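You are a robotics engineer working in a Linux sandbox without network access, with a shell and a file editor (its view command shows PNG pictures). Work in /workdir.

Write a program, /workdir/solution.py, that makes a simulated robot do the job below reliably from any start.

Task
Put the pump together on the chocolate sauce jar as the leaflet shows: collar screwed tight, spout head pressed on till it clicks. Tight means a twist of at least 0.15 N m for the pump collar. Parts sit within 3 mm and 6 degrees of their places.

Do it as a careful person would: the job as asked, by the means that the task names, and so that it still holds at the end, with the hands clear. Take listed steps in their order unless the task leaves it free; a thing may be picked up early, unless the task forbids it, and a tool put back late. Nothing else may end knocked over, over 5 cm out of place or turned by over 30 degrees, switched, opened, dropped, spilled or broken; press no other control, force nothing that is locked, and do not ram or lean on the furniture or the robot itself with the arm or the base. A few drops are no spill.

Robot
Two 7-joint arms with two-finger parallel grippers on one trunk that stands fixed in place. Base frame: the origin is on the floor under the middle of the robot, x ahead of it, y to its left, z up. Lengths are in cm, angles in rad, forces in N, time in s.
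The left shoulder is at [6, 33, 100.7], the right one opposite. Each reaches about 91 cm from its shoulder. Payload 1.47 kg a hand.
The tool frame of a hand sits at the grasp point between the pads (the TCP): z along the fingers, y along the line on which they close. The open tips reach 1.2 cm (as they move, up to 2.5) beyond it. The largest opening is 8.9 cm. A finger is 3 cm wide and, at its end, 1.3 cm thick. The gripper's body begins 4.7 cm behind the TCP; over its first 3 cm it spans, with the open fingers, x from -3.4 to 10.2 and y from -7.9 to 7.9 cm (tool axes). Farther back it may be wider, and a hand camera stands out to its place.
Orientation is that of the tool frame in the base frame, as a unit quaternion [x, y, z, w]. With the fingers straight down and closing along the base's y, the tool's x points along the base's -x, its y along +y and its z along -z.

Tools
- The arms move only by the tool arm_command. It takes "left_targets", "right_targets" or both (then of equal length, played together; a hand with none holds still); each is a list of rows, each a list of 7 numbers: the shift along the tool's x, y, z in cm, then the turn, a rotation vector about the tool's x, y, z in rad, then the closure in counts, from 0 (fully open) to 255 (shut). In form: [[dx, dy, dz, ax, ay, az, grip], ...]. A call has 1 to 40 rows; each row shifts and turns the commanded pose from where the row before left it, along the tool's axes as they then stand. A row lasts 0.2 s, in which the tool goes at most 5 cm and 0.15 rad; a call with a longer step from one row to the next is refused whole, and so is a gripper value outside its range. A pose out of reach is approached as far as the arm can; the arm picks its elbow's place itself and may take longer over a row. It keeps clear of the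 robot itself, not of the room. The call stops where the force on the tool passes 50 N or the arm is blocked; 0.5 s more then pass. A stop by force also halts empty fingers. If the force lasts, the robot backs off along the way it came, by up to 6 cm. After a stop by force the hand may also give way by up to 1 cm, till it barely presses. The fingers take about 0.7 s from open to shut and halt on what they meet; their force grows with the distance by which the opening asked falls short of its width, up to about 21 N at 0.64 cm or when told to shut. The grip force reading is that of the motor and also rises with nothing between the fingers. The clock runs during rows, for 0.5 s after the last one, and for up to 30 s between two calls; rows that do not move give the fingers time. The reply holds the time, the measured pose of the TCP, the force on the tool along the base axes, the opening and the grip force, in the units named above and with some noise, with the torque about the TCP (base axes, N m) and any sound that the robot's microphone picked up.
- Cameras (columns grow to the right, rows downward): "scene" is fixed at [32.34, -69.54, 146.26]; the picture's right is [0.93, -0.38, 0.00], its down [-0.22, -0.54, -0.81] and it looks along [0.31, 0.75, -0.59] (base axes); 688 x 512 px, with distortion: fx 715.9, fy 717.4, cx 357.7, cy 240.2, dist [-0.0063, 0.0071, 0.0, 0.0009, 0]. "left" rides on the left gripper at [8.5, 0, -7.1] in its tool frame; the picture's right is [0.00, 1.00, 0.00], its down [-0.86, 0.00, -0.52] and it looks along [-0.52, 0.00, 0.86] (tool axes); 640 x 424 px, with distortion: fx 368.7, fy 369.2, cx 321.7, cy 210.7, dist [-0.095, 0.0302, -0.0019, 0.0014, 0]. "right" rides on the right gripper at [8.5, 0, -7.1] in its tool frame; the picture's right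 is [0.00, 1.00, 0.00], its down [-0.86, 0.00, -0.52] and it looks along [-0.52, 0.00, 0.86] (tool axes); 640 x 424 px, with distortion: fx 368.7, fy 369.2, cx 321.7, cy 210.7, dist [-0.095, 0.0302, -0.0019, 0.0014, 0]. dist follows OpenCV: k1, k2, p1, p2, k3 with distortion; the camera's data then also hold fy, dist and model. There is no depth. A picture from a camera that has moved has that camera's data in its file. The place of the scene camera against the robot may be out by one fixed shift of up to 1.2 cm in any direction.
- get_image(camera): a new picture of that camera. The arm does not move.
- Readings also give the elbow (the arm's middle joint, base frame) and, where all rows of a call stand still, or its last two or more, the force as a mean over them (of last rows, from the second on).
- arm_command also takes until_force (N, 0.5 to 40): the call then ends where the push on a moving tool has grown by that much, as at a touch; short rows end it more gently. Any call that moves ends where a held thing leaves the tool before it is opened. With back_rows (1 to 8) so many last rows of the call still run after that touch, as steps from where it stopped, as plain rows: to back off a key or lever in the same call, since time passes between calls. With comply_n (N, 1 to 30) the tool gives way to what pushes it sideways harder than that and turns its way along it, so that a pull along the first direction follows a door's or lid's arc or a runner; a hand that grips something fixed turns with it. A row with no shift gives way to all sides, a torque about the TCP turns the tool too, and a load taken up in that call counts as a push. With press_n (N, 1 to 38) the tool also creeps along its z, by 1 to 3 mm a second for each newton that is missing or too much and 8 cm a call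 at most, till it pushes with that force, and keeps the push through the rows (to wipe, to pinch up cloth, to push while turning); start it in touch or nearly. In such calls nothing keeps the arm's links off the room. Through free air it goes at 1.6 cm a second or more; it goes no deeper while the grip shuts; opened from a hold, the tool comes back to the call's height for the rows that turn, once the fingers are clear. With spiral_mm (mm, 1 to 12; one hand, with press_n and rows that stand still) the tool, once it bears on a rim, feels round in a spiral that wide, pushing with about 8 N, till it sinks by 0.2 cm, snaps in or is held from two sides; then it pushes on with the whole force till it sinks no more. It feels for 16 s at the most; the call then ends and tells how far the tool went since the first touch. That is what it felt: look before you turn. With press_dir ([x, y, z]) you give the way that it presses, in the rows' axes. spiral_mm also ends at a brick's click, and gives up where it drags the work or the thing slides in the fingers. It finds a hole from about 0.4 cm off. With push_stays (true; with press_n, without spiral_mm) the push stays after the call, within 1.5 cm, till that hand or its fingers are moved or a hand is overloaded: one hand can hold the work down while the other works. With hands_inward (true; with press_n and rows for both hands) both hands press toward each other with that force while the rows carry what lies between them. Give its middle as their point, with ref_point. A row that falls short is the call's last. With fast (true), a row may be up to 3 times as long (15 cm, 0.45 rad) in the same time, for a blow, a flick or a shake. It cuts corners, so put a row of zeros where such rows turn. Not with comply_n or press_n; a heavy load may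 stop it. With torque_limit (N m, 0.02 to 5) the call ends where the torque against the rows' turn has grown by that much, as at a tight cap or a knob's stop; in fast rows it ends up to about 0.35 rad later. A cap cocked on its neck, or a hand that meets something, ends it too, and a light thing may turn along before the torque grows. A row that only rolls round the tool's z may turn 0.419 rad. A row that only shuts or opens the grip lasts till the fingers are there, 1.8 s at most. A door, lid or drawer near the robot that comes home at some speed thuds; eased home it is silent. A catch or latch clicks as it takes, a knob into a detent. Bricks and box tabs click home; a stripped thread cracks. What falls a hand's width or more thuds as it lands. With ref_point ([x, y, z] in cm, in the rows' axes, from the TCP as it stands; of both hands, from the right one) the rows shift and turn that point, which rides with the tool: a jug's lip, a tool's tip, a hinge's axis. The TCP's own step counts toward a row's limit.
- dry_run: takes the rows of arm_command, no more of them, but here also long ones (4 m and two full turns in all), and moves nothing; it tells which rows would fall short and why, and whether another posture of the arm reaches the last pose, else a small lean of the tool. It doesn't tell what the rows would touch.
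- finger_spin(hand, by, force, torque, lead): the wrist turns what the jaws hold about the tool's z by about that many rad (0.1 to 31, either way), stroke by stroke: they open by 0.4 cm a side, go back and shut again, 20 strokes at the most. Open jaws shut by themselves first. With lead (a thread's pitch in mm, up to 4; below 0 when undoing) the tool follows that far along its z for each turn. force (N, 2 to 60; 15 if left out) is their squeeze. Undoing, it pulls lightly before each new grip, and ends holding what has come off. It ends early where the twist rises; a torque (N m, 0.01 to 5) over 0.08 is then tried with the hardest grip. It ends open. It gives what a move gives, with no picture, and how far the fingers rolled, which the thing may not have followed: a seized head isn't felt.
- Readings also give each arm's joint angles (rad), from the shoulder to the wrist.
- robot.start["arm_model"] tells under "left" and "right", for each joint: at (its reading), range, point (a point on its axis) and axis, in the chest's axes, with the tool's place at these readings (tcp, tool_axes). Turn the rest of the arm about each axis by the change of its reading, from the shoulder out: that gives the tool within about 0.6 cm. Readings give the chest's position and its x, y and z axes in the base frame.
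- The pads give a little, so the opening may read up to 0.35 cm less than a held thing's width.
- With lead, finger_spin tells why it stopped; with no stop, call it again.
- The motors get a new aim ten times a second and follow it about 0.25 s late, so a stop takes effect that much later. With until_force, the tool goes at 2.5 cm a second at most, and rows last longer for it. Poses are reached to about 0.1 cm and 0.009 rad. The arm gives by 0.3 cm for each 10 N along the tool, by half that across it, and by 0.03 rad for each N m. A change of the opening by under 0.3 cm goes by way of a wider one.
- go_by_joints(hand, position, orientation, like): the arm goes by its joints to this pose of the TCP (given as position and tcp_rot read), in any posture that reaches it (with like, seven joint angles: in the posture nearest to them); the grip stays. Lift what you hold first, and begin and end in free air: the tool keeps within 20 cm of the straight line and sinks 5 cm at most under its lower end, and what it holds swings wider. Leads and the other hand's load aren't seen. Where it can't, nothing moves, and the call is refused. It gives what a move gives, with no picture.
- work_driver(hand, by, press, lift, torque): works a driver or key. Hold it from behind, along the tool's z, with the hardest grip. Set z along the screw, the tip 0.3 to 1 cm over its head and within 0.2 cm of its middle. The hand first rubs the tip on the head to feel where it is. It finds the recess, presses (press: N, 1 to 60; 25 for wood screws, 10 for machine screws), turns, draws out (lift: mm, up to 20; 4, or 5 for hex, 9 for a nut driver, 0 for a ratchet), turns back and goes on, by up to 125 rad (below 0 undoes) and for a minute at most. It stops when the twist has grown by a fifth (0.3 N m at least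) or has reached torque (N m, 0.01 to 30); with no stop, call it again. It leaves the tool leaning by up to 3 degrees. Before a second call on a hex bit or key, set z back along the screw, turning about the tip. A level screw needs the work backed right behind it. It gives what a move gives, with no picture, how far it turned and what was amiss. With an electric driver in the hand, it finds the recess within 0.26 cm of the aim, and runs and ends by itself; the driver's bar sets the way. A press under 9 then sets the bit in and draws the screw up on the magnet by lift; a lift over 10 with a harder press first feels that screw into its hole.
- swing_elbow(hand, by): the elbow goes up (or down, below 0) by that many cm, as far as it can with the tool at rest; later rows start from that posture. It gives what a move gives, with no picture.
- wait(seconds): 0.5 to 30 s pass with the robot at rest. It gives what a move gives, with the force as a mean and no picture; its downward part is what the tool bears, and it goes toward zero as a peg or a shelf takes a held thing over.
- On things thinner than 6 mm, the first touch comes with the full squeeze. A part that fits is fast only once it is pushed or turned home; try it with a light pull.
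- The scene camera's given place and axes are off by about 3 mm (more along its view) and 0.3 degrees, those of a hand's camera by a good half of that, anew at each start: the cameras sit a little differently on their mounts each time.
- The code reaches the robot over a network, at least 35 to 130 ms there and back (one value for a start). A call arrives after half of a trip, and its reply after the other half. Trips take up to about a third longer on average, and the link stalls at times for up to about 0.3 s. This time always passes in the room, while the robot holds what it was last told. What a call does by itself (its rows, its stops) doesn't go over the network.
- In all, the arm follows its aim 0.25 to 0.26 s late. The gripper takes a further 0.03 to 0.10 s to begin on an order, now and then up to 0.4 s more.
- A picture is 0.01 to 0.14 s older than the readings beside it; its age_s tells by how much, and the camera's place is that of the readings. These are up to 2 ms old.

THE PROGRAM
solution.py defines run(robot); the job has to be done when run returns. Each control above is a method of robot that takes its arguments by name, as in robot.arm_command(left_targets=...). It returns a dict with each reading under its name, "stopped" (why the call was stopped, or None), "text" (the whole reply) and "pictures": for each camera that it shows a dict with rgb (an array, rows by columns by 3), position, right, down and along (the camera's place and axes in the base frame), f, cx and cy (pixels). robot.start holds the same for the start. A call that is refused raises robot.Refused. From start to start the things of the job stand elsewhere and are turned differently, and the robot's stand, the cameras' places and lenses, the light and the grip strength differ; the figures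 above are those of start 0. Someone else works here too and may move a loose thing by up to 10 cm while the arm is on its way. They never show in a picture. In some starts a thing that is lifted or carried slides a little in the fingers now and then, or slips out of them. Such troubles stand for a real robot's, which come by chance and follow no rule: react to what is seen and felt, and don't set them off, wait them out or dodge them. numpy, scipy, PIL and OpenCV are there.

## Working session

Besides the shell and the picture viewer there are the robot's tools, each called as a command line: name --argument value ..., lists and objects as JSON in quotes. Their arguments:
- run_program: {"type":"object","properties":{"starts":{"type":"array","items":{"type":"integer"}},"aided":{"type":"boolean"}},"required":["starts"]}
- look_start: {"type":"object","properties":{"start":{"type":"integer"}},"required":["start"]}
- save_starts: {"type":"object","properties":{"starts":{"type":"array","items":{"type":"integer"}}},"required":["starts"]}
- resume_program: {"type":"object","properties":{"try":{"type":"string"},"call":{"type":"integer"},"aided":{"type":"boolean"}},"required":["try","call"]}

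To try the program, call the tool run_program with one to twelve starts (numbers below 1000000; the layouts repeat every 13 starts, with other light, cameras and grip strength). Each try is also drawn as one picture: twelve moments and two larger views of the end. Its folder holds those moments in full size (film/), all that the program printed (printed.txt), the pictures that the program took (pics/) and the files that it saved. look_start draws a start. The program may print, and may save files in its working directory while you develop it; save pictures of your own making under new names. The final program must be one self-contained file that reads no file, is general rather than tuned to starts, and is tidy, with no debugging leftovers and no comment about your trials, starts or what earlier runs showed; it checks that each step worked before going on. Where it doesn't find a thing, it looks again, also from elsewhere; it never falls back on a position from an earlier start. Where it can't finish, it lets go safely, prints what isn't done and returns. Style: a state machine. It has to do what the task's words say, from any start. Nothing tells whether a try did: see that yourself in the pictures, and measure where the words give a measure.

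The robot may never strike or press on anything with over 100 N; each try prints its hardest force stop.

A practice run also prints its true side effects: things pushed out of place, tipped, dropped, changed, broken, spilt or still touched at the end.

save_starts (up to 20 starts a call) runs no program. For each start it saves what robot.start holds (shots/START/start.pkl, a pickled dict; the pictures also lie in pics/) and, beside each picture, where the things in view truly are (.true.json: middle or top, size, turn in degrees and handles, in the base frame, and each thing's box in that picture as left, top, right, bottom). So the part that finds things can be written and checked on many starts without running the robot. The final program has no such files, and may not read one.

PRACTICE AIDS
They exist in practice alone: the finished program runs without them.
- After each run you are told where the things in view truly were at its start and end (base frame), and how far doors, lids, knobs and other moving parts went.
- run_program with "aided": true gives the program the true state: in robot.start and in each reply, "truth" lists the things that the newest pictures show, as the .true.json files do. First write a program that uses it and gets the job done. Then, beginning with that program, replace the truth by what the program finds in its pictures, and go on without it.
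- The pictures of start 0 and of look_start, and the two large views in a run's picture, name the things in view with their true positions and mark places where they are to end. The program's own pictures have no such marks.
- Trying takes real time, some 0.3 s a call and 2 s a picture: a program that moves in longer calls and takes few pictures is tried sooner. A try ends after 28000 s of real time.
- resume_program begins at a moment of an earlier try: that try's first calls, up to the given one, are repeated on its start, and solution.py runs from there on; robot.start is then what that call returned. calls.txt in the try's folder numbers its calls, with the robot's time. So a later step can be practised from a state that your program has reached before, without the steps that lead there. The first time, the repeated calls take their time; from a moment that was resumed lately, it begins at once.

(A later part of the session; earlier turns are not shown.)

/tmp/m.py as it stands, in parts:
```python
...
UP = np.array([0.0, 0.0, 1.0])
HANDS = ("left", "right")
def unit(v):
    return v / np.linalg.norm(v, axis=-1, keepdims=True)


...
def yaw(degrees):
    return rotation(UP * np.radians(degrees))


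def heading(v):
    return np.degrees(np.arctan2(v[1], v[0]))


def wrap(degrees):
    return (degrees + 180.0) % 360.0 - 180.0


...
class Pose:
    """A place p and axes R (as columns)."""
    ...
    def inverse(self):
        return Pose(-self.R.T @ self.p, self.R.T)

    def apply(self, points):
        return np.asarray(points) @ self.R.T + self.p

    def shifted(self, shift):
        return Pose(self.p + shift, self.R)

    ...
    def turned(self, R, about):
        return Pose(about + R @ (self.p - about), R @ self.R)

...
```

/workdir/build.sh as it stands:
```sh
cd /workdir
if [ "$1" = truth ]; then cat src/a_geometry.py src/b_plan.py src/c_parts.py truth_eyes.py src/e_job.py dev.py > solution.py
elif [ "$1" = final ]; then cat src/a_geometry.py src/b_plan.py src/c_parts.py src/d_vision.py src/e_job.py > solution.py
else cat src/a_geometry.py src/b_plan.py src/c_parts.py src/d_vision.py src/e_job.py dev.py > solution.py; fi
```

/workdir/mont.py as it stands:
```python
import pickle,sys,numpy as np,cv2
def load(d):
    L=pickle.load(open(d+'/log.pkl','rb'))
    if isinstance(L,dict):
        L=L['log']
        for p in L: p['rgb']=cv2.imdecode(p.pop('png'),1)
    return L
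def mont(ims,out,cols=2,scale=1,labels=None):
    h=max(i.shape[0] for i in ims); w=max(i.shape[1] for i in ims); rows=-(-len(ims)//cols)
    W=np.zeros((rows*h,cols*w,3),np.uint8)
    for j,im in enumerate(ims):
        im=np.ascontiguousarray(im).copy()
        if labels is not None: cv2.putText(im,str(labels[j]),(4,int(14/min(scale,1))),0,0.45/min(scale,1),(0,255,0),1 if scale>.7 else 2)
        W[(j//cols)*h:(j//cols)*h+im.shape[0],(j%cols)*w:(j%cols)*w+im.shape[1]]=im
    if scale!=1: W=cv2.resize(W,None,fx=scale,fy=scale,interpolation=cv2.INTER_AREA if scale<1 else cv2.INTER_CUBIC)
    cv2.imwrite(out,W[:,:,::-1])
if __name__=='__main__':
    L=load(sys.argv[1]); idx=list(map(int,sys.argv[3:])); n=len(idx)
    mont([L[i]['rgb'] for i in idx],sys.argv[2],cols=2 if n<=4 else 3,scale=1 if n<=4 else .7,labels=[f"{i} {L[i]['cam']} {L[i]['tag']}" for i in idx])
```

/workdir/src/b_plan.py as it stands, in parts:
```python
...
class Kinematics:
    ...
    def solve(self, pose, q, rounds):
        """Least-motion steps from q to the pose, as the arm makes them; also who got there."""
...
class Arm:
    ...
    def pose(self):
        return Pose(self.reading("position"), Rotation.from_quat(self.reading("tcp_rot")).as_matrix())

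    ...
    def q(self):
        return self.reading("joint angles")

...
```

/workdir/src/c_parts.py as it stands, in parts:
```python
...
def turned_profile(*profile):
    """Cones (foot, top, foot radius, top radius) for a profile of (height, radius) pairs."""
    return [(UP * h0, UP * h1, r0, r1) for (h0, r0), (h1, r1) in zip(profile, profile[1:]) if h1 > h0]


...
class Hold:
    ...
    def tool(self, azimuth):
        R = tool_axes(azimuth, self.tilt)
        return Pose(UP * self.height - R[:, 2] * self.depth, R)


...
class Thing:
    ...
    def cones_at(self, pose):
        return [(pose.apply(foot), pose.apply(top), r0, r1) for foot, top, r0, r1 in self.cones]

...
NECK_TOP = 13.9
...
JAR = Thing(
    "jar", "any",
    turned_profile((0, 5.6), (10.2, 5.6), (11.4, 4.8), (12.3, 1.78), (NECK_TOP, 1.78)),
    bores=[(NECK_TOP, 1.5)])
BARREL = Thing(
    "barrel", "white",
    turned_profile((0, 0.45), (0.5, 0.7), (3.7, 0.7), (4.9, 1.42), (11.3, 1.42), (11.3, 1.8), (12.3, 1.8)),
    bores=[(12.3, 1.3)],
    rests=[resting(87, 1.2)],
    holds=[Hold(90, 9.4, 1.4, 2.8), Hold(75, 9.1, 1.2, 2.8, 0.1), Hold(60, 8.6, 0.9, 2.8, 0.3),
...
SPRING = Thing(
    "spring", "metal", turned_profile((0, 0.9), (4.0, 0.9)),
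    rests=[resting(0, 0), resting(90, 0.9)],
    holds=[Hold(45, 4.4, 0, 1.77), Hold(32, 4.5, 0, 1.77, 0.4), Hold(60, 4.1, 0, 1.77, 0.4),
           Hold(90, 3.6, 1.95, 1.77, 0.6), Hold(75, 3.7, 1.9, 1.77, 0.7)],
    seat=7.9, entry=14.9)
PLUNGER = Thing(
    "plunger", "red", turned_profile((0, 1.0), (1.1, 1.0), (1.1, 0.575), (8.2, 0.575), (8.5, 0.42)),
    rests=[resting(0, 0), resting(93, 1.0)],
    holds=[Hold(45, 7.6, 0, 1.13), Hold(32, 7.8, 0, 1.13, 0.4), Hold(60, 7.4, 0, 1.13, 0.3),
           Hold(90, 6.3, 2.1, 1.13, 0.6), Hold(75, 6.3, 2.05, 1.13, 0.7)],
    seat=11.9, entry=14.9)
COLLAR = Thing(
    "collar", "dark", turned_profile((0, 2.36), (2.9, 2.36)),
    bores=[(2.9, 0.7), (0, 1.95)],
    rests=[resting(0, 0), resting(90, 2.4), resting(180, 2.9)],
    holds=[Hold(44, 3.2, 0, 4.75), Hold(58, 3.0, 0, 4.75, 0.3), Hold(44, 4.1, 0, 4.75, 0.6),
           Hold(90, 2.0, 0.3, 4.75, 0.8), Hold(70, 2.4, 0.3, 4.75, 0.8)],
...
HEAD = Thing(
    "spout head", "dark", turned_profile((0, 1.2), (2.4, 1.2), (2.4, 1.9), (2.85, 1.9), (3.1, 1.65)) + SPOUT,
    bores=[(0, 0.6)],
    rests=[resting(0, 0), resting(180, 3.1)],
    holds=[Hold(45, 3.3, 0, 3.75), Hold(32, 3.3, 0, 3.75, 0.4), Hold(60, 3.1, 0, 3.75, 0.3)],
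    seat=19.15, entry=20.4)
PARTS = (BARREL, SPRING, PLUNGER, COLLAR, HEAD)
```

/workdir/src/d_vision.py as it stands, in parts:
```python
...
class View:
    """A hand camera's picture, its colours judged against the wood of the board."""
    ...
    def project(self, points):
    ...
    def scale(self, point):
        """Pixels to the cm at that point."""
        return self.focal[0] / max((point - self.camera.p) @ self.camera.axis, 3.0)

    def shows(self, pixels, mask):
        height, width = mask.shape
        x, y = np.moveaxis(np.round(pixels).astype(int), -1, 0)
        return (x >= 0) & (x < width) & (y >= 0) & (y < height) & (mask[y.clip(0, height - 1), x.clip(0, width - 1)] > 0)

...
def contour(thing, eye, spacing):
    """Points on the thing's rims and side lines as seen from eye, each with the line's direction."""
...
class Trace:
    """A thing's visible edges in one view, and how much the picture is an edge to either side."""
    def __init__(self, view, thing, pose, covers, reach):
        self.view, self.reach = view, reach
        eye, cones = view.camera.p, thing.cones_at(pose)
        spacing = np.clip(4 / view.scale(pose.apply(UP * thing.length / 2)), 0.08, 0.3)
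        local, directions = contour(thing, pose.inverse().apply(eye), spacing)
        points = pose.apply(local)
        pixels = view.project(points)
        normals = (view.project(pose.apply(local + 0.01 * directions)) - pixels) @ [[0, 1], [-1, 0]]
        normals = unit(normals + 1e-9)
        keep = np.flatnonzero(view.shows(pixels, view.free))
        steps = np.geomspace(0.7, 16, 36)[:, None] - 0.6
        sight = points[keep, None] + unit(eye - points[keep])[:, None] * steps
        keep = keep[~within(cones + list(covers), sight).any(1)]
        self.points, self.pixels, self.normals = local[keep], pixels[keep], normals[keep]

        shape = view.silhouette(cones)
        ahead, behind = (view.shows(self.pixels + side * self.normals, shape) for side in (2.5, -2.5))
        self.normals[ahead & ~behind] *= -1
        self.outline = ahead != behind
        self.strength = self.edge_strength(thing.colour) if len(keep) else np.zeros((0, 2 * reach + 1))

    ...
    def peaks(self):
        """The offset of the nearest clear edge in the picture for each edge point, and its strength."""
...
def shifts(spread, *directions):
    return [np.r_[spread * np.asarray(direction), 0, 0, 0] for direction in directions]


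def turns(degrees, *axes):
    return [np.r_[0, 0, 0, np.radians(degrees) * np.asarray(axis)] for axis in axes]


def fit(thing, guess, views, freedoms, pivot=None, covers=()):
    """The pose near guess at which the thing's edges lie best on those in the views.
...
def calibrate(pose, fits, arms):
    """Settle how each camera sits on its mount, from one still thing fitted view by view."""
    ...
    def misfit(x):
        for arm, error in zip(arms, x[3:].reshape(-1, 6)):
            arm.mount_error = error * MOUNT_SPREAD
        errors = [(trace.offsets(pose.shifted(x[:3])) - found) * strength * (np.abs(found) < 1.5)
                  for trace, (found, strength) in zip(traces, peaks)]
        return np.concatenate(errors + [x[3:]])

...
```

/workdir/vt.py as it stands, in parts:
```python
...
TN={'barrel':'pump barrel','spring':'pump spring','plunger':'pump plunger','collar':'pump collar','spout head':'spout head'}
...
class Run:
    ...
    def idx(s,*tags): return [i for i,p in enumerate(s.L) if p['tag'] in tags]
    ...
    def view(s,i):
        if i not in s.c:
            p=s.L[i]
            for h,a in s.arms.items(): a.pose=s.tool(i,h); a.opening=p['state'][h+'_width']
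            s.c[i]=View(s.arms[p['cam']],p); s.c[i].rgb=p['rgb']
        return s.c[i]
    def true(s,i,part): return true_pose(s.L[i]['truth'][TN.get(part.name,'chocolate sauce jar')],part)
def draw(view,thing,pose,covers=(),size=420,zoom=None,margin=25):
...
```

View /workdir/v/a.png

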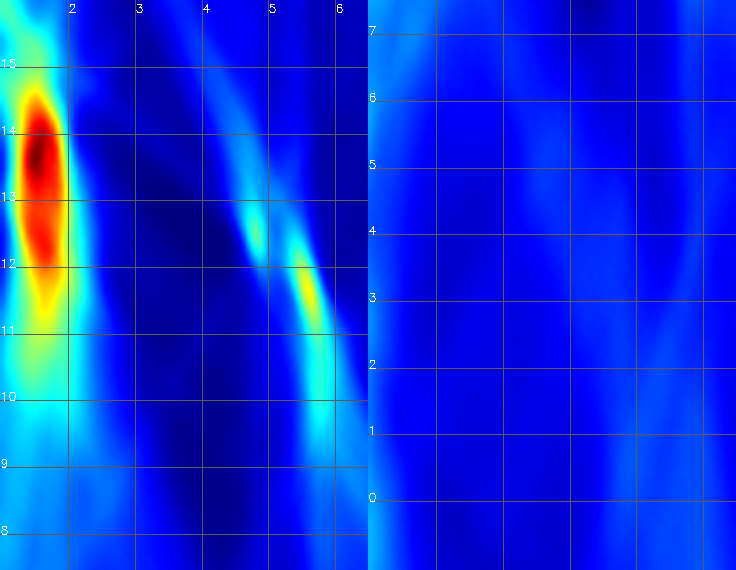

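```bash
cd /workdir; python3 - <<'E'
s=open('src/c_parts.py').read()
s=s.replace("turned_profile((0, 5.6), (10.2, 5.6), (11.4, 4.8), (12.3, 1.78), (NECK_TOP, 1.78))","turned_profile((0, 5.6), (11.6, 5.6), (12.4, 4.8), (12.4, 1.75), (NECK_TOP, 1.75))").replace("bores=[(NECK_TOP, 1.5)]","bores=[(NECK_TOP, 1.45)]")
open('src/c_parts.py','w').write(s)
E
cat >> vt.py <<'E'
def shape_report(thing,items):
    """items: (view,pose,covers). Per rim: dh, dr suggested by the residuals."""
    D={}
    for v,P,cov in items:
        t=Trace(v,thing,P,cov,5)
        if not len(t.points): continue
        f,st=t.peaks(); L=t.points; rad=np.hypot(L[:,0],L[:,1]); e=L*[1,1,0]/rad[:,None]
        d=lambda q:((v.project(P.apply(L+.01*q))-t.pixels)*t.normals).sum(1)*100
        Jh,Jr=d(UP),d(e); keys={(round(c[k][2],3),round(c[2+k],3)) for c in thing.cones for k in(0,1) if c[k][0]==0}|set(thing.bores)
        for j in range(len(L)):
            k=(round(L[j,2],3),round(rad[j],3))
            if k not in keys: k=('line',round(rad[j],3)) if any(abs(rad[j]-q[1])<1e-3 for q in keys) else None
            if k: D.setdefault(k,[]).append((Jh[j],Jr[j],f[j],st[j],t.outline[j]))
    for k,a in sorted(D.items(),key=str):
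        a=np.array(a); x=np.zeros(2)
        for _ in range(8):
            w=a[:,3]/(1+(a[:,2]-a[:,:2]@x)**2); x=np.linalg.solve(a[:,:2].T@(a[:,:2]*w[:,None])+np.eye(2)*(50+len(a)*.3),a[:,:2].T@(w*a[:,2]))
        print('  ',thing.name,k,'n',len(a),'outline %.2f'%a[:,4].mean(),'strength %.2f'%a[:,3].mean(),'dh,dr',np.round(x,3),'mad %.2f'%np.median(np.abs(a[:,2]-a[:,:2]@x)))
def calibrated(s):
    r=Run(s); ii=r.idx('calib'); T=r.true(ii[0],JAR)
    fits=[fit(JAR,T,[r.view(i)],shifts(.5,X,Y,Z)) for i in ii]
    r.jar=calibrate(T,fits,list(r.arms.values())); r.fits=fits; r.c={}; r.T=T; return r
ALL=(2,3,4,5,7,8,9,10,11,12,13)
E
cat > /tmp/t.py <<'E'
exec(open('/workdir/vt.py').read())
items=[]
for s in ALL:
    r=calibrated(s); ii=r.idx('calib')
    print(s,np.array([f.support for f in r.fits]),r.jar.p-r.T.p,r.arms['left'].mount_error*[1,1,1,57,57,57],r.arms['right'].mount_error*[1,1,1,57,57,57])
    items+=[(r.view(i),r.jar,()) for i in ii]
    if s==5: mont([draw(r.view(i),JAR,r.jar,size=460) for i in ii[:3]],'v/a.png',3)
shape_report(JAR,items)
E
python3 /tmp/t.py
```

```text
2 [1.   0.79 1.   1.   0.76 1.  ] [ 0.05 -0.03  0.06] [-0.06  0.05 -0.5  -0.39 -0.09 -0.06] [ 0.03  0.01 -0.21 -0.29  0.06 -0.18]
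3 [1.   0.88 1.   1.   0.78 1.  ] [0.02 0.03 0.08] [ 0.11 -0.14 -0.34 -0.25  0.01 -0.02] [-0.2  -0.15 -0.14 -0.28 -0.17 -0.31]
4 [1.   0.89 1.   1.   0.77 1.  ] [-0.02 -0.    0.11] [ 0.01 -0.22  0.06 -0.14  0.1   0.04] [-0.03 -0.12 -0.14 -0.18  0.17 -0.02]
5 [1.   0.82 1.   1.   0.74 1.  ] [ 0.01 -0.04  0.07] [ 0.06 -0.17  0.14 -0.21  0.    0.27] [-0.04 -0.   -0.08 -0.24  0.03  0.02]
7 [1.   0.94 1.   1.   0.85 1.  ] [ 0.01 -0.    0.05] [-0.12 -0.04  0.4  -0.31 -0.02  0.14] [ 0.15  0.06 -0.16 -0.3   0.06 -0.15]
8 [0.92 0.87 1.   1.   0.75 1.  ] [0.01 0.06 0.05] [-0.05 -0.17 -0.13 -0.26 -0.01  0.05] [-0.11 -0.09 -0.08 -0.29 -0.02 -0.37]
9 [1.   0.84 1.   1.   0.79 1.  ] [-0.04 -0.03  0.09] [ 0.03 -0.14 -0.27 -0.19 -0.02  0.06] [-0.11  0.06 -0.02 -0.24  0.14  0.27]
10 [1.   0.83 1.   1.   0.78 1.  ] [-0.07  0.02  0.07] [ 0.28  0.02 -0.57 -0.22 -0.04 -0.  ] [ 0.   -0.13 -0.17 -0.17  0.1  -0.01]
11 [1.   0.82 1.   1.   0.75 1.  ] [0.05 0.02 0.03] [ 0.   -0.16  0.14 -0.15  0.11  0.03] [ 0.05 -0.3  -0.11 -0.18  0.12 -0.12]
12 [0.93 0.85 1.   1.   0.85 1.  ] [ 0.02 -0.01  0.07] [-0.12  0.01 -0.21 -0.25 -0.04  0.04] [-0.02 -0.07  0.17 -0.24  0.02 -0.13]
13 [1.   0.93 1.   1.   0.81 1.  ] [ 0.   -0.04  0.1 ] [ 0.29 -0.26 -0.29 -0.29  0.11  0.32] [ 0.06 -0.25 -0.41 -0.26  0.11 -0.03]
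   jar ('line', np.float64(1.75)) n 660 outline 0.00 strength 0.79 dh,dr [0.   0.02] mad 0.42
   jar ('line', np.float64(5.6)) n 1778 outline 1.00 strength 0.60 dh,dr [ 0.   -0.02] mad 0.83
   jar (np.float64(0.0), np.float64(5.6)) n 1128 outline 1.00 strength 0.50 dh,dr [-0.09 -0.03] mad 0.40
   jar (np.float64(11.6), np.float64(5.6)) n 7520 outline 0.89 strength 0.77 dh,dr [-0.01 -0.01] mad 0.31
   jar (np.float64(12.4), np.float64(1.75)) n 1189 outline 0.00 strength 0.71 dh,dr [-0.02  0.01] mad 0.46
   jar (np.float64(12.4), np.float64(4.8)) n 6808 outline 0.12 strength 0.56 dh,dr [0.03 0.01] mad 0.31
   jar (np.float64(13.9), np.float64(1.45)) n 2085 outline 0.00 strength 0.79 dh,dr [-0.21  0.02] mad 0.36
   jar (np.float64(13.9), np.float64(1.75)) n 2494 outline 0.00 strength 0.80 dh,dr [-0.04  0.03] mad 0.35
```

View /workdir/v/a.png

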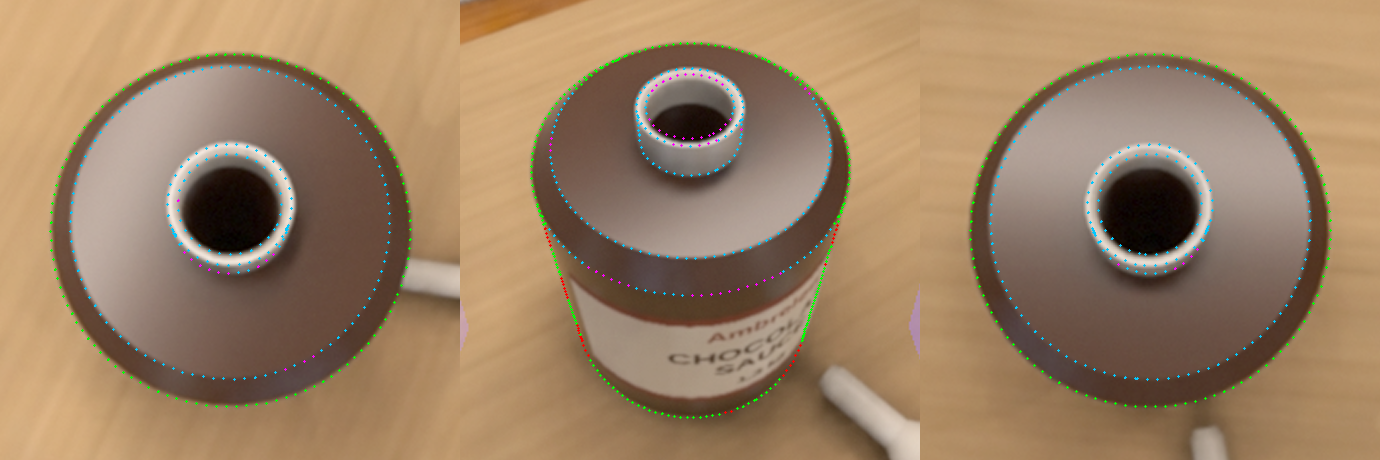

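```bash
cd /workdir; cat > /tmp/t.py <<'E'
exec(open('/workdir/vt.py').read())
JAR.cones=turned_profile((0, 5.58), (11.62, 5.58), (12.45, 4.8), (12.45, 1.77), (13.9, 1.77)); JAR.bores=[(13.72,1.47)]
R=[calibrated(s) for s in ALL]
M=np.array([a.mount_error for r in R for a in r.arms.values()]); print('mean',M.mean(0)*[1,1,1,57,57,57],'sd',M.std(0)*[1,1,1,57,57,57]); E=np.array([r.jar.p-r.T.p for r in R]); print(E.mean(0),E.std(0))
shape_report(JAR,[(r.view(i),r.jar,()) for r in R for i in r.idx('calib')])
# same with the pixel centre moved
for d in ([.5,.5],[-.5,-.5]):
    old=View.__init__
    def new(s,*a): old(s,*a); s.centre=s.centre+d
    View.__init__=new
    R=[calibrated(s) for s in ALL]; View.__init__=old
    M=np.array([a.mount_error for r in R for a in r.arms.values()]); print(d,'mean',M.mean(0)*[1,1,1,57,57,57]); E=np.array([r.jar.p-r.T.p for r in R]); print(E.mean(0),E.std(0))
E
python3 /tmp/t.py | sed 's/np.float64//g'
```

```text
mean [ 0.01 -0.06 -0.05 -0.17  0.03  0.  ] sd [0.12 0.11 0.22 0.08 0.09 0.16]
[ 0.   -0.    0.01] [0.03 0.03 0.02]
   jar ('line', (1.77)) n 572 outline 0.00 strength 0.78 dh,dr [ 0. -0.] mad 0.44
   jar ('line', (5.58)) n 1790 outline 1.00 strength 0.60 dh,dr [ 0.   -0.02] mad 0.84
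   jar ((0.0), (5.58)) n 1125 outline 1.00 strength 0.50 dh,dr [-0.05 -0.05] mad 0.42
   jar ((11.62), (5.58)) n 7366 outline 0.88 strength 0.76 dh,dr [-0.  0.] mad 0.33
   jar ((12.45), (1.77)) n 1229 outline 0.00 strength 0.71 dh,dr [-0.02 -0.01] mad 0.41
   jar ((12.45), (4.8)) n 6814 outline 0.12 strength 0.56 dh,dr [ 0.01 -0.  ] mad 0.31
   jar ((13.9), (1.77)) n 2551 outline 0.00 strength 0.79 dh,dr [-0.03  0.01] mad 0.33
[0.5, 0.5] mean [ 0.03 -0.04 -0.05 -0.21  0.07 -0.01]
[ 0.   -0.    0.01] [0.03 0.03 0.02]
[-0.5, -0.5] mean [-0.   -0.07 -0.06 -0.13 -0.01  0.  ]
[ 0.   -0.    0.01] [0.03 0.03 0.02]
```

```bash
cd /workdir; python3 - <<'E'
s=open('src/c_parts.py').read()
s=s.replace("turned_profile((0, 5.6), (11.6, 5.6), (12.4, 4.8), (12.4, 1.75), (NECK_TOP, 1.75))","turned_profile((0, 5.56), (11.62, 5.58), (12.45, 4.8), (12.45, 1.77), (NECK_TOP, 1.77))").replace("bores=[(NECK_TOP, 1.45)]","bores=[]")
s=s.replace(",\n    bores=[])",")")
open('src/c_parts.py','w').write(s)
s=open('src/d_vision.py').read()
s=s.replace("* strength * (np.abs(found) < 1.5)","* strength * (np.abs(found) < 1.5) / 3")
open('src/d_vision.py','w').write(s)
E
cat >> vt.py <<'E'
import os
def cached(s):
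    f=f'/tmp/cal_{str(s).replace("/","_")}.pkl'
    if os.path.exists(f):
        r=Run(s); r.jar,m=pickle.load(open(f,'rb')); r.jar=Pose(*r.jar)
        for h in HANDS: r.arms[h].mount_error=m[h]
        return r
    r=calibrated(s); pickle.dump(((r.jar.p,r.jar.R),{h:a.mount_error for h,a in r.arms.items()}),open(f,'wb')); return r
def nearpart(r,i):
    P=r.tool(i).p-7*UP; return min((p for p in PARTS if TN[p.name] in r.L[i]['seen']),key=lambda p:np.linalg.norm(r.L[i]['truth'][TN[p.name]]['centre']-P))
E
cat > /tmp/t.py <<'E'
exec(open('/workdir/vt.py').read())
items={p:[] for p in PARTS}; err={p:[] for p in PARTS}; ims={p:[] for p in PARTS}; rng=np.random.default_rng(0)
for s in ALL:
    r=cached(s)
    for i in r.idx('near'):
        p=nearpart(r,i); T=r.true(i,p); c=T.apply(UP*p.length/2); G=T.turned(yaw(rng.normal()*3),c).shifted(rng.normal(size=3)*[.4,.4,0])
        fr=shifts(.6,X,Y)+(turns(5,Z) if p in(BARREL,HEAD) else [])
        f=fit(p,G,[r.view(i)],fr,c,JAR.cones_at(r.jar)); e=f.pose.apply(UP*p.length/2)-c
        err[p].append([*(r.tool(i).R@Y*0+yaw(-(heading(r.tool(i).R[:,1])+90))@e)[:2],wrap(heading(f.pose.R[:,1])-heading(T.R[:,1]))*(p in(BARREL,HEAD)),f.support]); items[p].append((r.view(i),f.pose,())); ims[p].append(draw(r.view(i),p,f.pose,size=280,margin=14))
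        if i<15 or 1:
            for j in r.idx('calib'):
                if np.linalg.norm(r.true(j,p).p-T.p)<.05 if TN[p.name] in r.L[j]['seen'] else 0: items[p].append((r.view(j),f.pose,JAR.cones_at(r.jar)))
for p in PARTS:
    e=np.array(err[p]); print(p.name,'mean',e.mean(0),'sd',e.std(0),'max',np.abs(e).max(0),'min support',e[:,3].min()); shape_report(p,items[p])
mont([im for p in PARTS for im in ims[p][:10:2]],'v/a.png',5)
E
rm -f /tmp/cal_*; python3 /tmp/t.py | sed 's/np.float64//g'
```

```text
barrel mean [-0.04  0.02 -0.35  0.93] sd [0.06 0.06 0.75 0.06] max [0.14 0.12 2.63 0.98] min support 0.7864583333333334
   barrel ('line', (0.7)) n 1204 outline 1.00 strength 0.83 dh,dr [ 0.   -0.02] mad 0.41
   barrel ('line', (1.3)) n 20 outline 1.00 strength 0.88 dh,dr [-0.02  0.03] mad 0.15
   barrel ('line', (1.42)) n 2096 outline 0.98 strength 0.84 dh,dr [ 0.   -0.01] mad 0.39
   barrel ('line', (1.8)) n 257 outline 1.00 strength 0.79 dh,dr [-0. -0.] mad 0.45
   barrel ((0.0), (0.45)) n 359 outline 0.91 strength 0.74 dh,dr [0.04 0.  ] mad 0.77
   barrel ((0.5), (0.7)) n 522 outline 0.61 strength 0.57 dh,dr [-0.07 -0.01] mad 1.33
   barrel ((11.3), (1.42)) n 326 outline 0.03 strength 0.63 dh,dr [ 0.04 -0.03] mad 1.24
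   barrel ((11.3), (1.8)) n 1025 outline 0.48 strength 0.63 dh,dr [-0.07  0.01] mad 0.59
   barrel ((12.3), (1.3)) n 709 outline 0.17 strength 0.58 dh,dr [0.01 0.  ] mad 0.39
   barrel ((12.3), (1.8)) n 1332 outline 0.73 strength 0.71 dh,dr [0.01 0.  ] mad 0.47
   barrel ((3.7), (0.7)) n 446 outline 0.24 strength 0.47 dh,dr [-0.07  0.01] mad 1.02
   barrel ((4.9), (1.42)) n 973 outline 0.47 strength 0.58 dh,dr [-0.07 -0.01] mad 0.70
spring mean [-0.01 -0.04  0.    0.97] sd [0.04 0.06 0.   0.03] max [0.09 0.14 0.   1.  ] min support 0.8888888888888888
   spring ('line', (0.9)) n 1228 outline 1.00 strength 0.73 dh,dr [-0.   -0.01] mad 0.37
   spring ((0.0), (0.9)) n 468 outline 1.00 strength 0.71 dh,dr [ 0.08 -0.03] mad 0.59
   spring ((4.0), (0.9)) n 886 outline 0.79 strength 0.58 dh,dr [-0.14 -0.01] mad 0.64
plunger mean [ 0.1  -0.03  0.    0.71] sd [0.16 0.12 0.   0.23] max [0.45 0.23 0.   0.88] min support 0.14285714285714285
   plunger ('line', (0.575)) n 1422 outline 0.55 strength 0.52 dh,dr [ 0.   -0.01] mad 0.94
   plunger ('line', (1.0)) n 122 outline 1.00 strength 0.73 dh,dr [0.   0.01] mad 0.83
   plunger ((0.0), (1.0)) n 396 outline 1.00 strength 0.59 dh,dr [0.17 0.01] mad 1.15
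   plunger ((1.1), (0.575)) n 171 outline 0.00 strength 0.42 dh,dr [-0.08 -0.01] mad 0.98
   plunger ((1.1), (1.0)) n 530 outline 0.74 strength 0.71 dh,dr [0.17 0.03] mad 0.89
   plunger ((8.2), (0.575)) n 493 outline 0.61 strength 0.55 dh,dr [0.04 0.04] mad 1.38
   plunger ((8.5), (0.42)) n 384 outline 0.36 strength 0.50 dh,dr [0.06 0.05] mad 1.19
collar mean [ 0.03 -0.02  0.    0.98] sd [0.04 0.06 0.   0.03] max [0.07 0.13 0.   1.  ] min support 0.9027777777777778
   collar ('line', (2.36)) n 711 outline 1.00 strength 0.70 dh,dr [-0.    0.05] mad 0.49
   collar ((0.0), (2.36)) n 999 outline 1.00 strength 0.76 dh,dr [0.09 0.05] mad 0.39
   collar ((2.9), (0.7)) n 850 outline 0.00 strength 0.61 dh,dr [ 0.04 -0.05] mad 0.46
   collar ((2.9), (2.36)) n 2667 outline 0.74 strength 0.67 dh,dr [-0.04 -0.01] mad 0.49
spout head mean [-0.05 -0.02 -0.02  0.89] sd [0.1  0.06 0.73 0.26] max [0.31 0.11 1.96 1.  ] min support 0.0
   spout head ('line', (1.2)) n 67 outline 0.97 strength 0.57 dh,dr [-0.   0.1] mad 0.48
   spout head ('line', (1.9)) n 32 outline 0.91 strength 0.73 dh,dr [ 0.   -0.01] mad 0.40
   spout head ((0.0), (1.2)) n 189 outline 0.99 strength 0.74 dh,dr [-0.05  0.09] mad 0.42
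   spout head ((2.4), (1.9)) n 587 outline 0.72 strength 0.63 dh,dr [-0.01  0.02] mad 0.36
   spout head ((2.85), (1.9)) n 1211 outline 0.81 strength 0.71 dh,dr [-0.05  0.  ] mad 0.23
   spout head ((3.1), (1.65)) n 1063 outline 0.15 strength 0.45 dh,dr [ 0.   -0.04] mad 0.38
```

View /workdir/v/a.png

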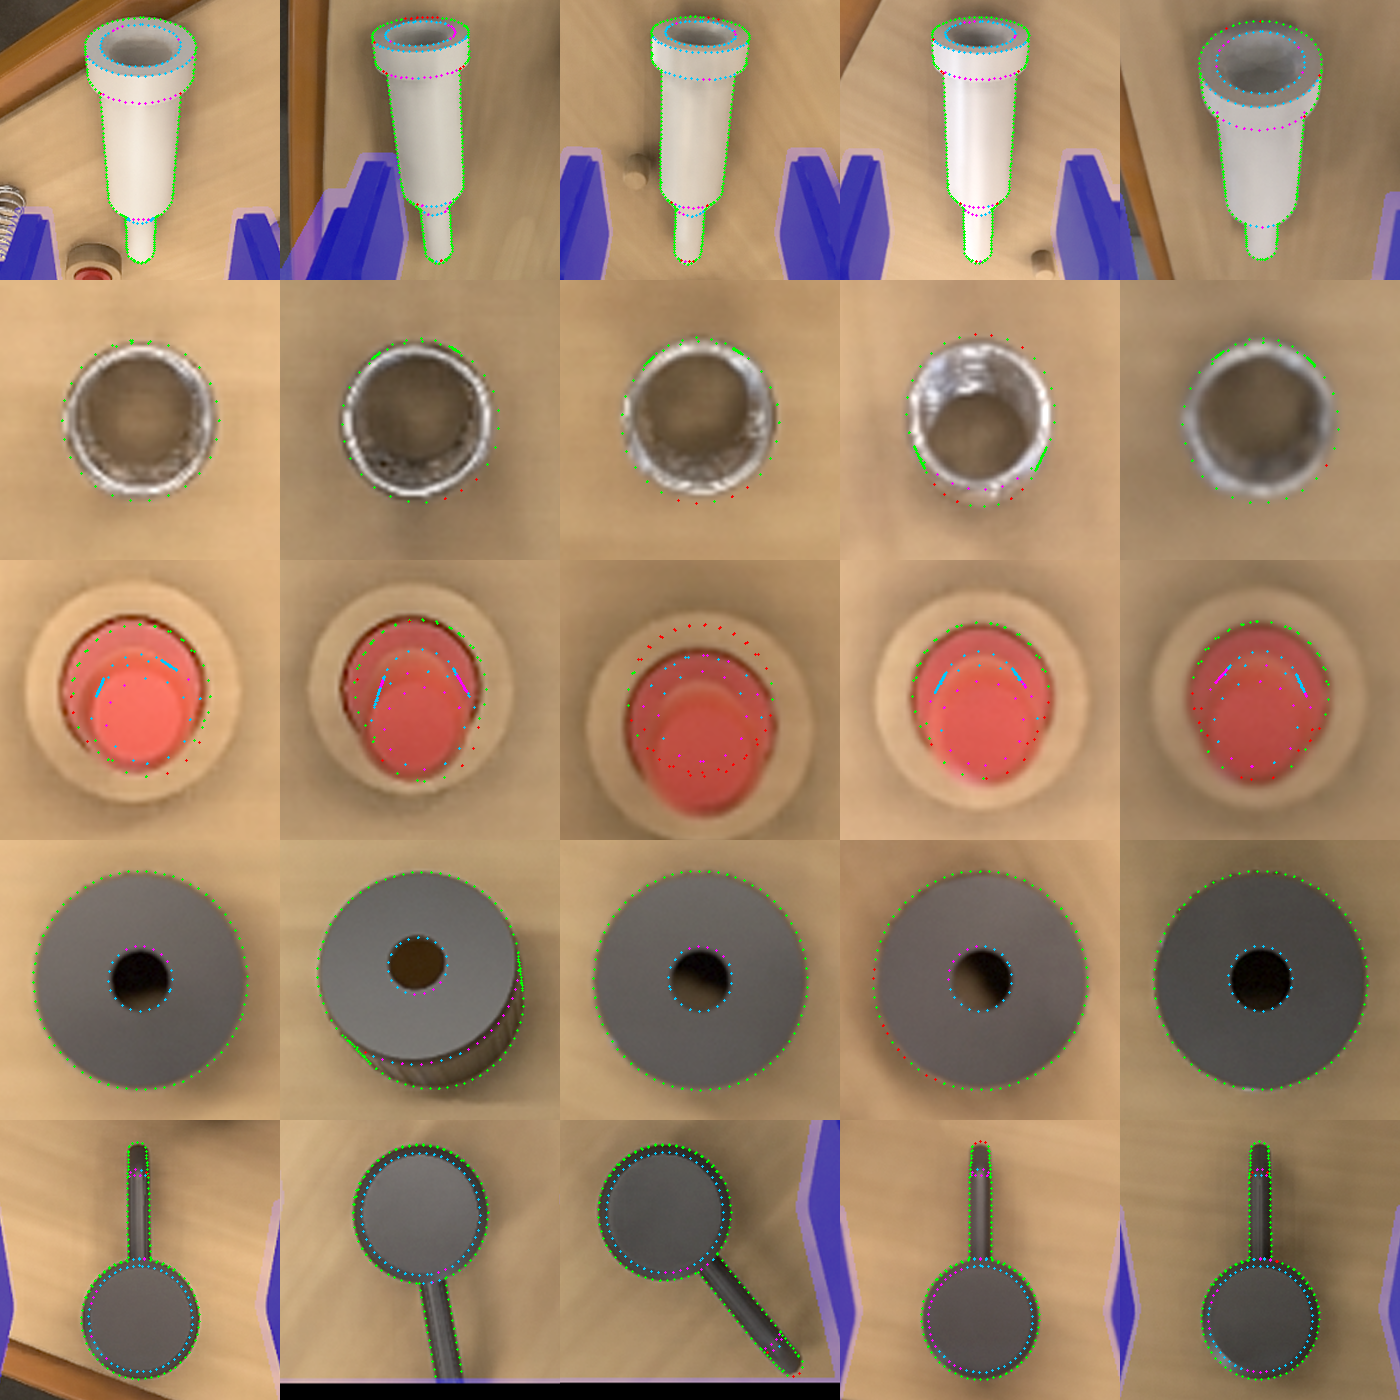

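```bash
cd /workdir; cat > /tmp/t.py <<'E'
exec(open('/workdir/vt.py').read())
ims=[]
for s in (2,9,10):
    r=cached(s); print([ (t['name'],t['size'],t['foot_top_z']) for t in r.L[2]['truth'].values()]) if s==2 else 0
    i=r.idx('calib')[4]; ims.append(draw(r.view(i),PLUNGER,r.true(i,PLUNGER),size=340))
    i=r.idx('side')[2]; ims.append(draw(r.view(i),PLUNGER,r.true(i,PLUNGER),size=340))
    i=r.idx('over')[2]; ims.append(draw(r.view(i),PLUNGER,r.true(i,PLUNGER),size=340))
    i=r.idx('side')[4]; ims.append(draw(r.view(i),HEAD,r.true(i,HEAD),size=340))
mont(ims,'v/a.png',4)
E
python3 /tmp/t.py
```

```text
[('pump barrel', [3.6, 3.6, 12.3], [74.1, 78.5]), ('pump spring', [1.8, 1.8, 4.0], [74.8, 78.8]), ('pump plunger', [2.0, 2.0, 8.5], [74.8, 83.3]), ('pump collar', [4.8, 4.8, 2.9], [74.8, 77.7]), ('spout head', [3.8, 8.2, 3.1], [74.8, 77.9]), ('chocolate sauce jar', [11.2, 11.2, 13.9], [74.8, 88.7]), ('sauce pump board', [76.0, 42.0, 4.2], [74.0, 78.2])]
```

View /workdir/v/a.png

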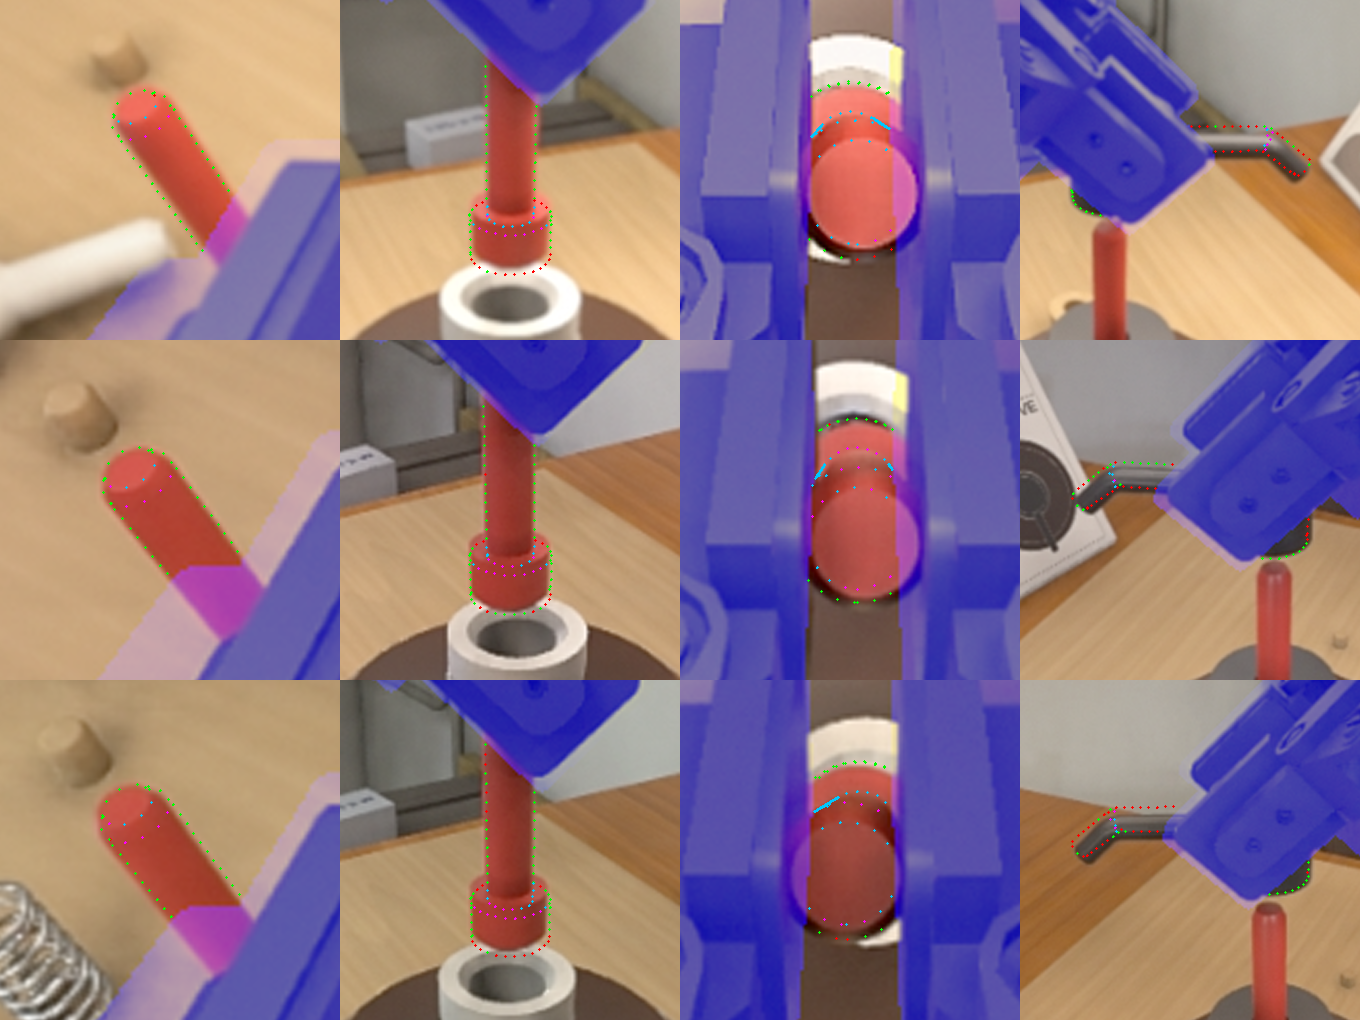

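```bash
cd /workdir; python3 - <<'E'
s=open('src/d_vision.py').read()
old=s[s.index("        spacing = np.clip(4 / view.scale"):s.index("        steps = np.geomspace")]
new='''        spacing = np.clip(3 / view.scale(pose.apply(UP * thing.length / 2)), 0.08, 0.25)
        local, directions = contour(thing, pose.inverse().apply(eye), spacing)
        points = pose.apply(local)
        pixels = view.project(points)
        along = (view.project(pose.apply(local + 0.01 * spacing * directions)) - pixels) * 100
        normals = unit(along + 1e-9) @ [[0, 1], [-1, 0]]
        evenly = np.diff(np.cumsum(np.linalg.norm(along, axis=1)) // 3.5, prepend=0) > 0
        keep = np.flatnonzero(evenly & view.shows(pixels, view.free))
'''
s=s.replace(old,new); open('src/d_vision.py','w').write(s)
E
cat > shape.py <<'E'
exec(open('/workdir/vt.py').read())
A=np.array
B={BARREL:([.45,.4,.69,3.65,4.85,1.41,11.25,1.8,1.3],lambda s:(turned_profile((0,s[0]),(s[1],s[2]),(s[3],s[2]),(s[4],s[5]),(s[6],s[5]),(s[6],s[7]),(12.3,s[7])),[(12.3,s[8])])),
 SPRING:([.05,3.9,.89],lambda s:(turned_profile((s[0],s[2]),(s[1],s[2])),[])),
 PLUNGER:([.8,.2,1.,1.25,.6,8.3,.5],lambda s:(turned_profile((0,s[0]),(s[1],s[2]),(s[3],s[2]),(s[3],s[4]),(s[5],s[4]),(8.5,s[6])),[])),
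 COLLAR:([2.4,2.7,2.32,.66],lambda s:(turned_profile((0,s[0]),(s[1],s[0]),(2.9,s[2])),[(2.9,s[3])])),
 HEAD:([1.27,2.4,1.9,2.8,1.62,1.8,5.,6.1,.85,.36,.34],lambda s:(turned_profile((0,s[0]),(s[1],s[0]),(s[1],s[2]),(s[3],s[2]),(3.1,s[4]))+[(A([1,0,s[5]]),A([s[6],0,s[5]]),s[9],s[9]),(A([s[6],0,s[5]]),A([s[7],0,s[8]]),s[10],s[10])],[]))}
R=[cached(s) for s in ALL]
def score(p,items):
    tot=0
    for v,P,c in items:
        t=Trace(v,p,P,c,2)
        if len(t.points)>10: tot+=np.average(t.strength[:,2]**2,weights=.4+t.outline)
    return tot/len(items)
for p,(s,mk) in B.items():
    if p.name[:3] not in sys.argv: continue
    s=A(s); p.cones,p.bores=mk(s)
    for rnd in range(2):
        items=[]
        for r in R:
            i=[i for i in r.idx('near') if nearpart(r,i) is p]
            if not i: continue
            i=i[-1]; T=r.true(i,p); c=T.apply(UP*p.length/2); cov=JAR.cones_at(r.jar)
            js=[i]+[j for j in r.idx('calib') if TN[p.name] in r.L[j]['seen'] and np.linalg.norm(r.true(j,p).p-T.p)<.05]
            f=fit(p,T,[r.view(j) for j in js],shifts(.1,X,Y)+(turns(1,Z) if p in(BARREL,HEAD) else []),c,cov); items+=[(r.view(j),f.pose,cov) for j in js]
            if p is not BARREL and p is not SPRING and len(r.idx('over'))>PARTS.index(p):
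                k=PARTS.index(p); js=[r.idx('side')[k],r.idx('over')[k]]; T=r.true(js[1],p); Rt=r.tool(js[1]).R
                g=fit(p,T,[r.view(j) for j in js],shifts(.05,X,Y)+shifts(.03,Z)+turns(.5,Rt[:,1])+(turns(1,Z) if p is HEAD else []),T.apply(UP*p.length/2)); items+=[(r.view(j),g.pose,()) for j in js]
        for k in range(len(s)):
            sc=[]
            for d in(-.05,0,.05): q=s.copy(); q[k]+=d; p.cones,p.bores=mk(q); sc.append(score(p,items))
            den=2*sc[1]-sc[0]-sc[2]; s[k]+=np.clip(.05*(sc[2]-sc[0])/(2*den),-.08,.08) if den>0 else .06*np.sign(sc[2]-sc[0])
        p.cones,p.bores=mk(s); print(p.name,np.round(s,3).tolist(),'%.3f'%score(p,items),flush=True)
E
(python3 shape.py bar plu spr > /tmp/s1 &  python3 shape.py col spo > /tmp/s2; wait); cat /tmp/s1 /tmp/s2
```

```text
barrel [0.51, 0.369, 0.673, 3.582, 4.79, 1.4, 11.229, 1.796, 1.295] 0.467
barrel [0.484, 0.309, 0.665, 3.562, 4.87, 1.406, 11.169, 1.785, 1.355] 0.469
spring [-0.01, 3.82, 0.882] 0.305
spring [0.05, 3.812, 0.879] 0.309
plunger [0.797, 0.231, 1.006, 1.291, 0.576, 8.24, 0.503] 0.348
plunger [0.783, 0.261, 1.007, 1.231, 0.572, 8.3, 0.496] 0.347
collar [2.388, 2.78, 2.319, 0.647] 0.424
collar [2.373, 2.785, 2.317, 0.639] 0.426
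spout head [1.28, 2.384, 1.911, 2.852, 1.621, 1.779, 5.006, 6.023, 0.787, 0.407, 0.414] 0.375
spout head [1.281, 2.412, 1.91, 2.86, 1.616, 1.732, 5.0, 5.991, 0.844, 0.401, 0.401] 0.383
```

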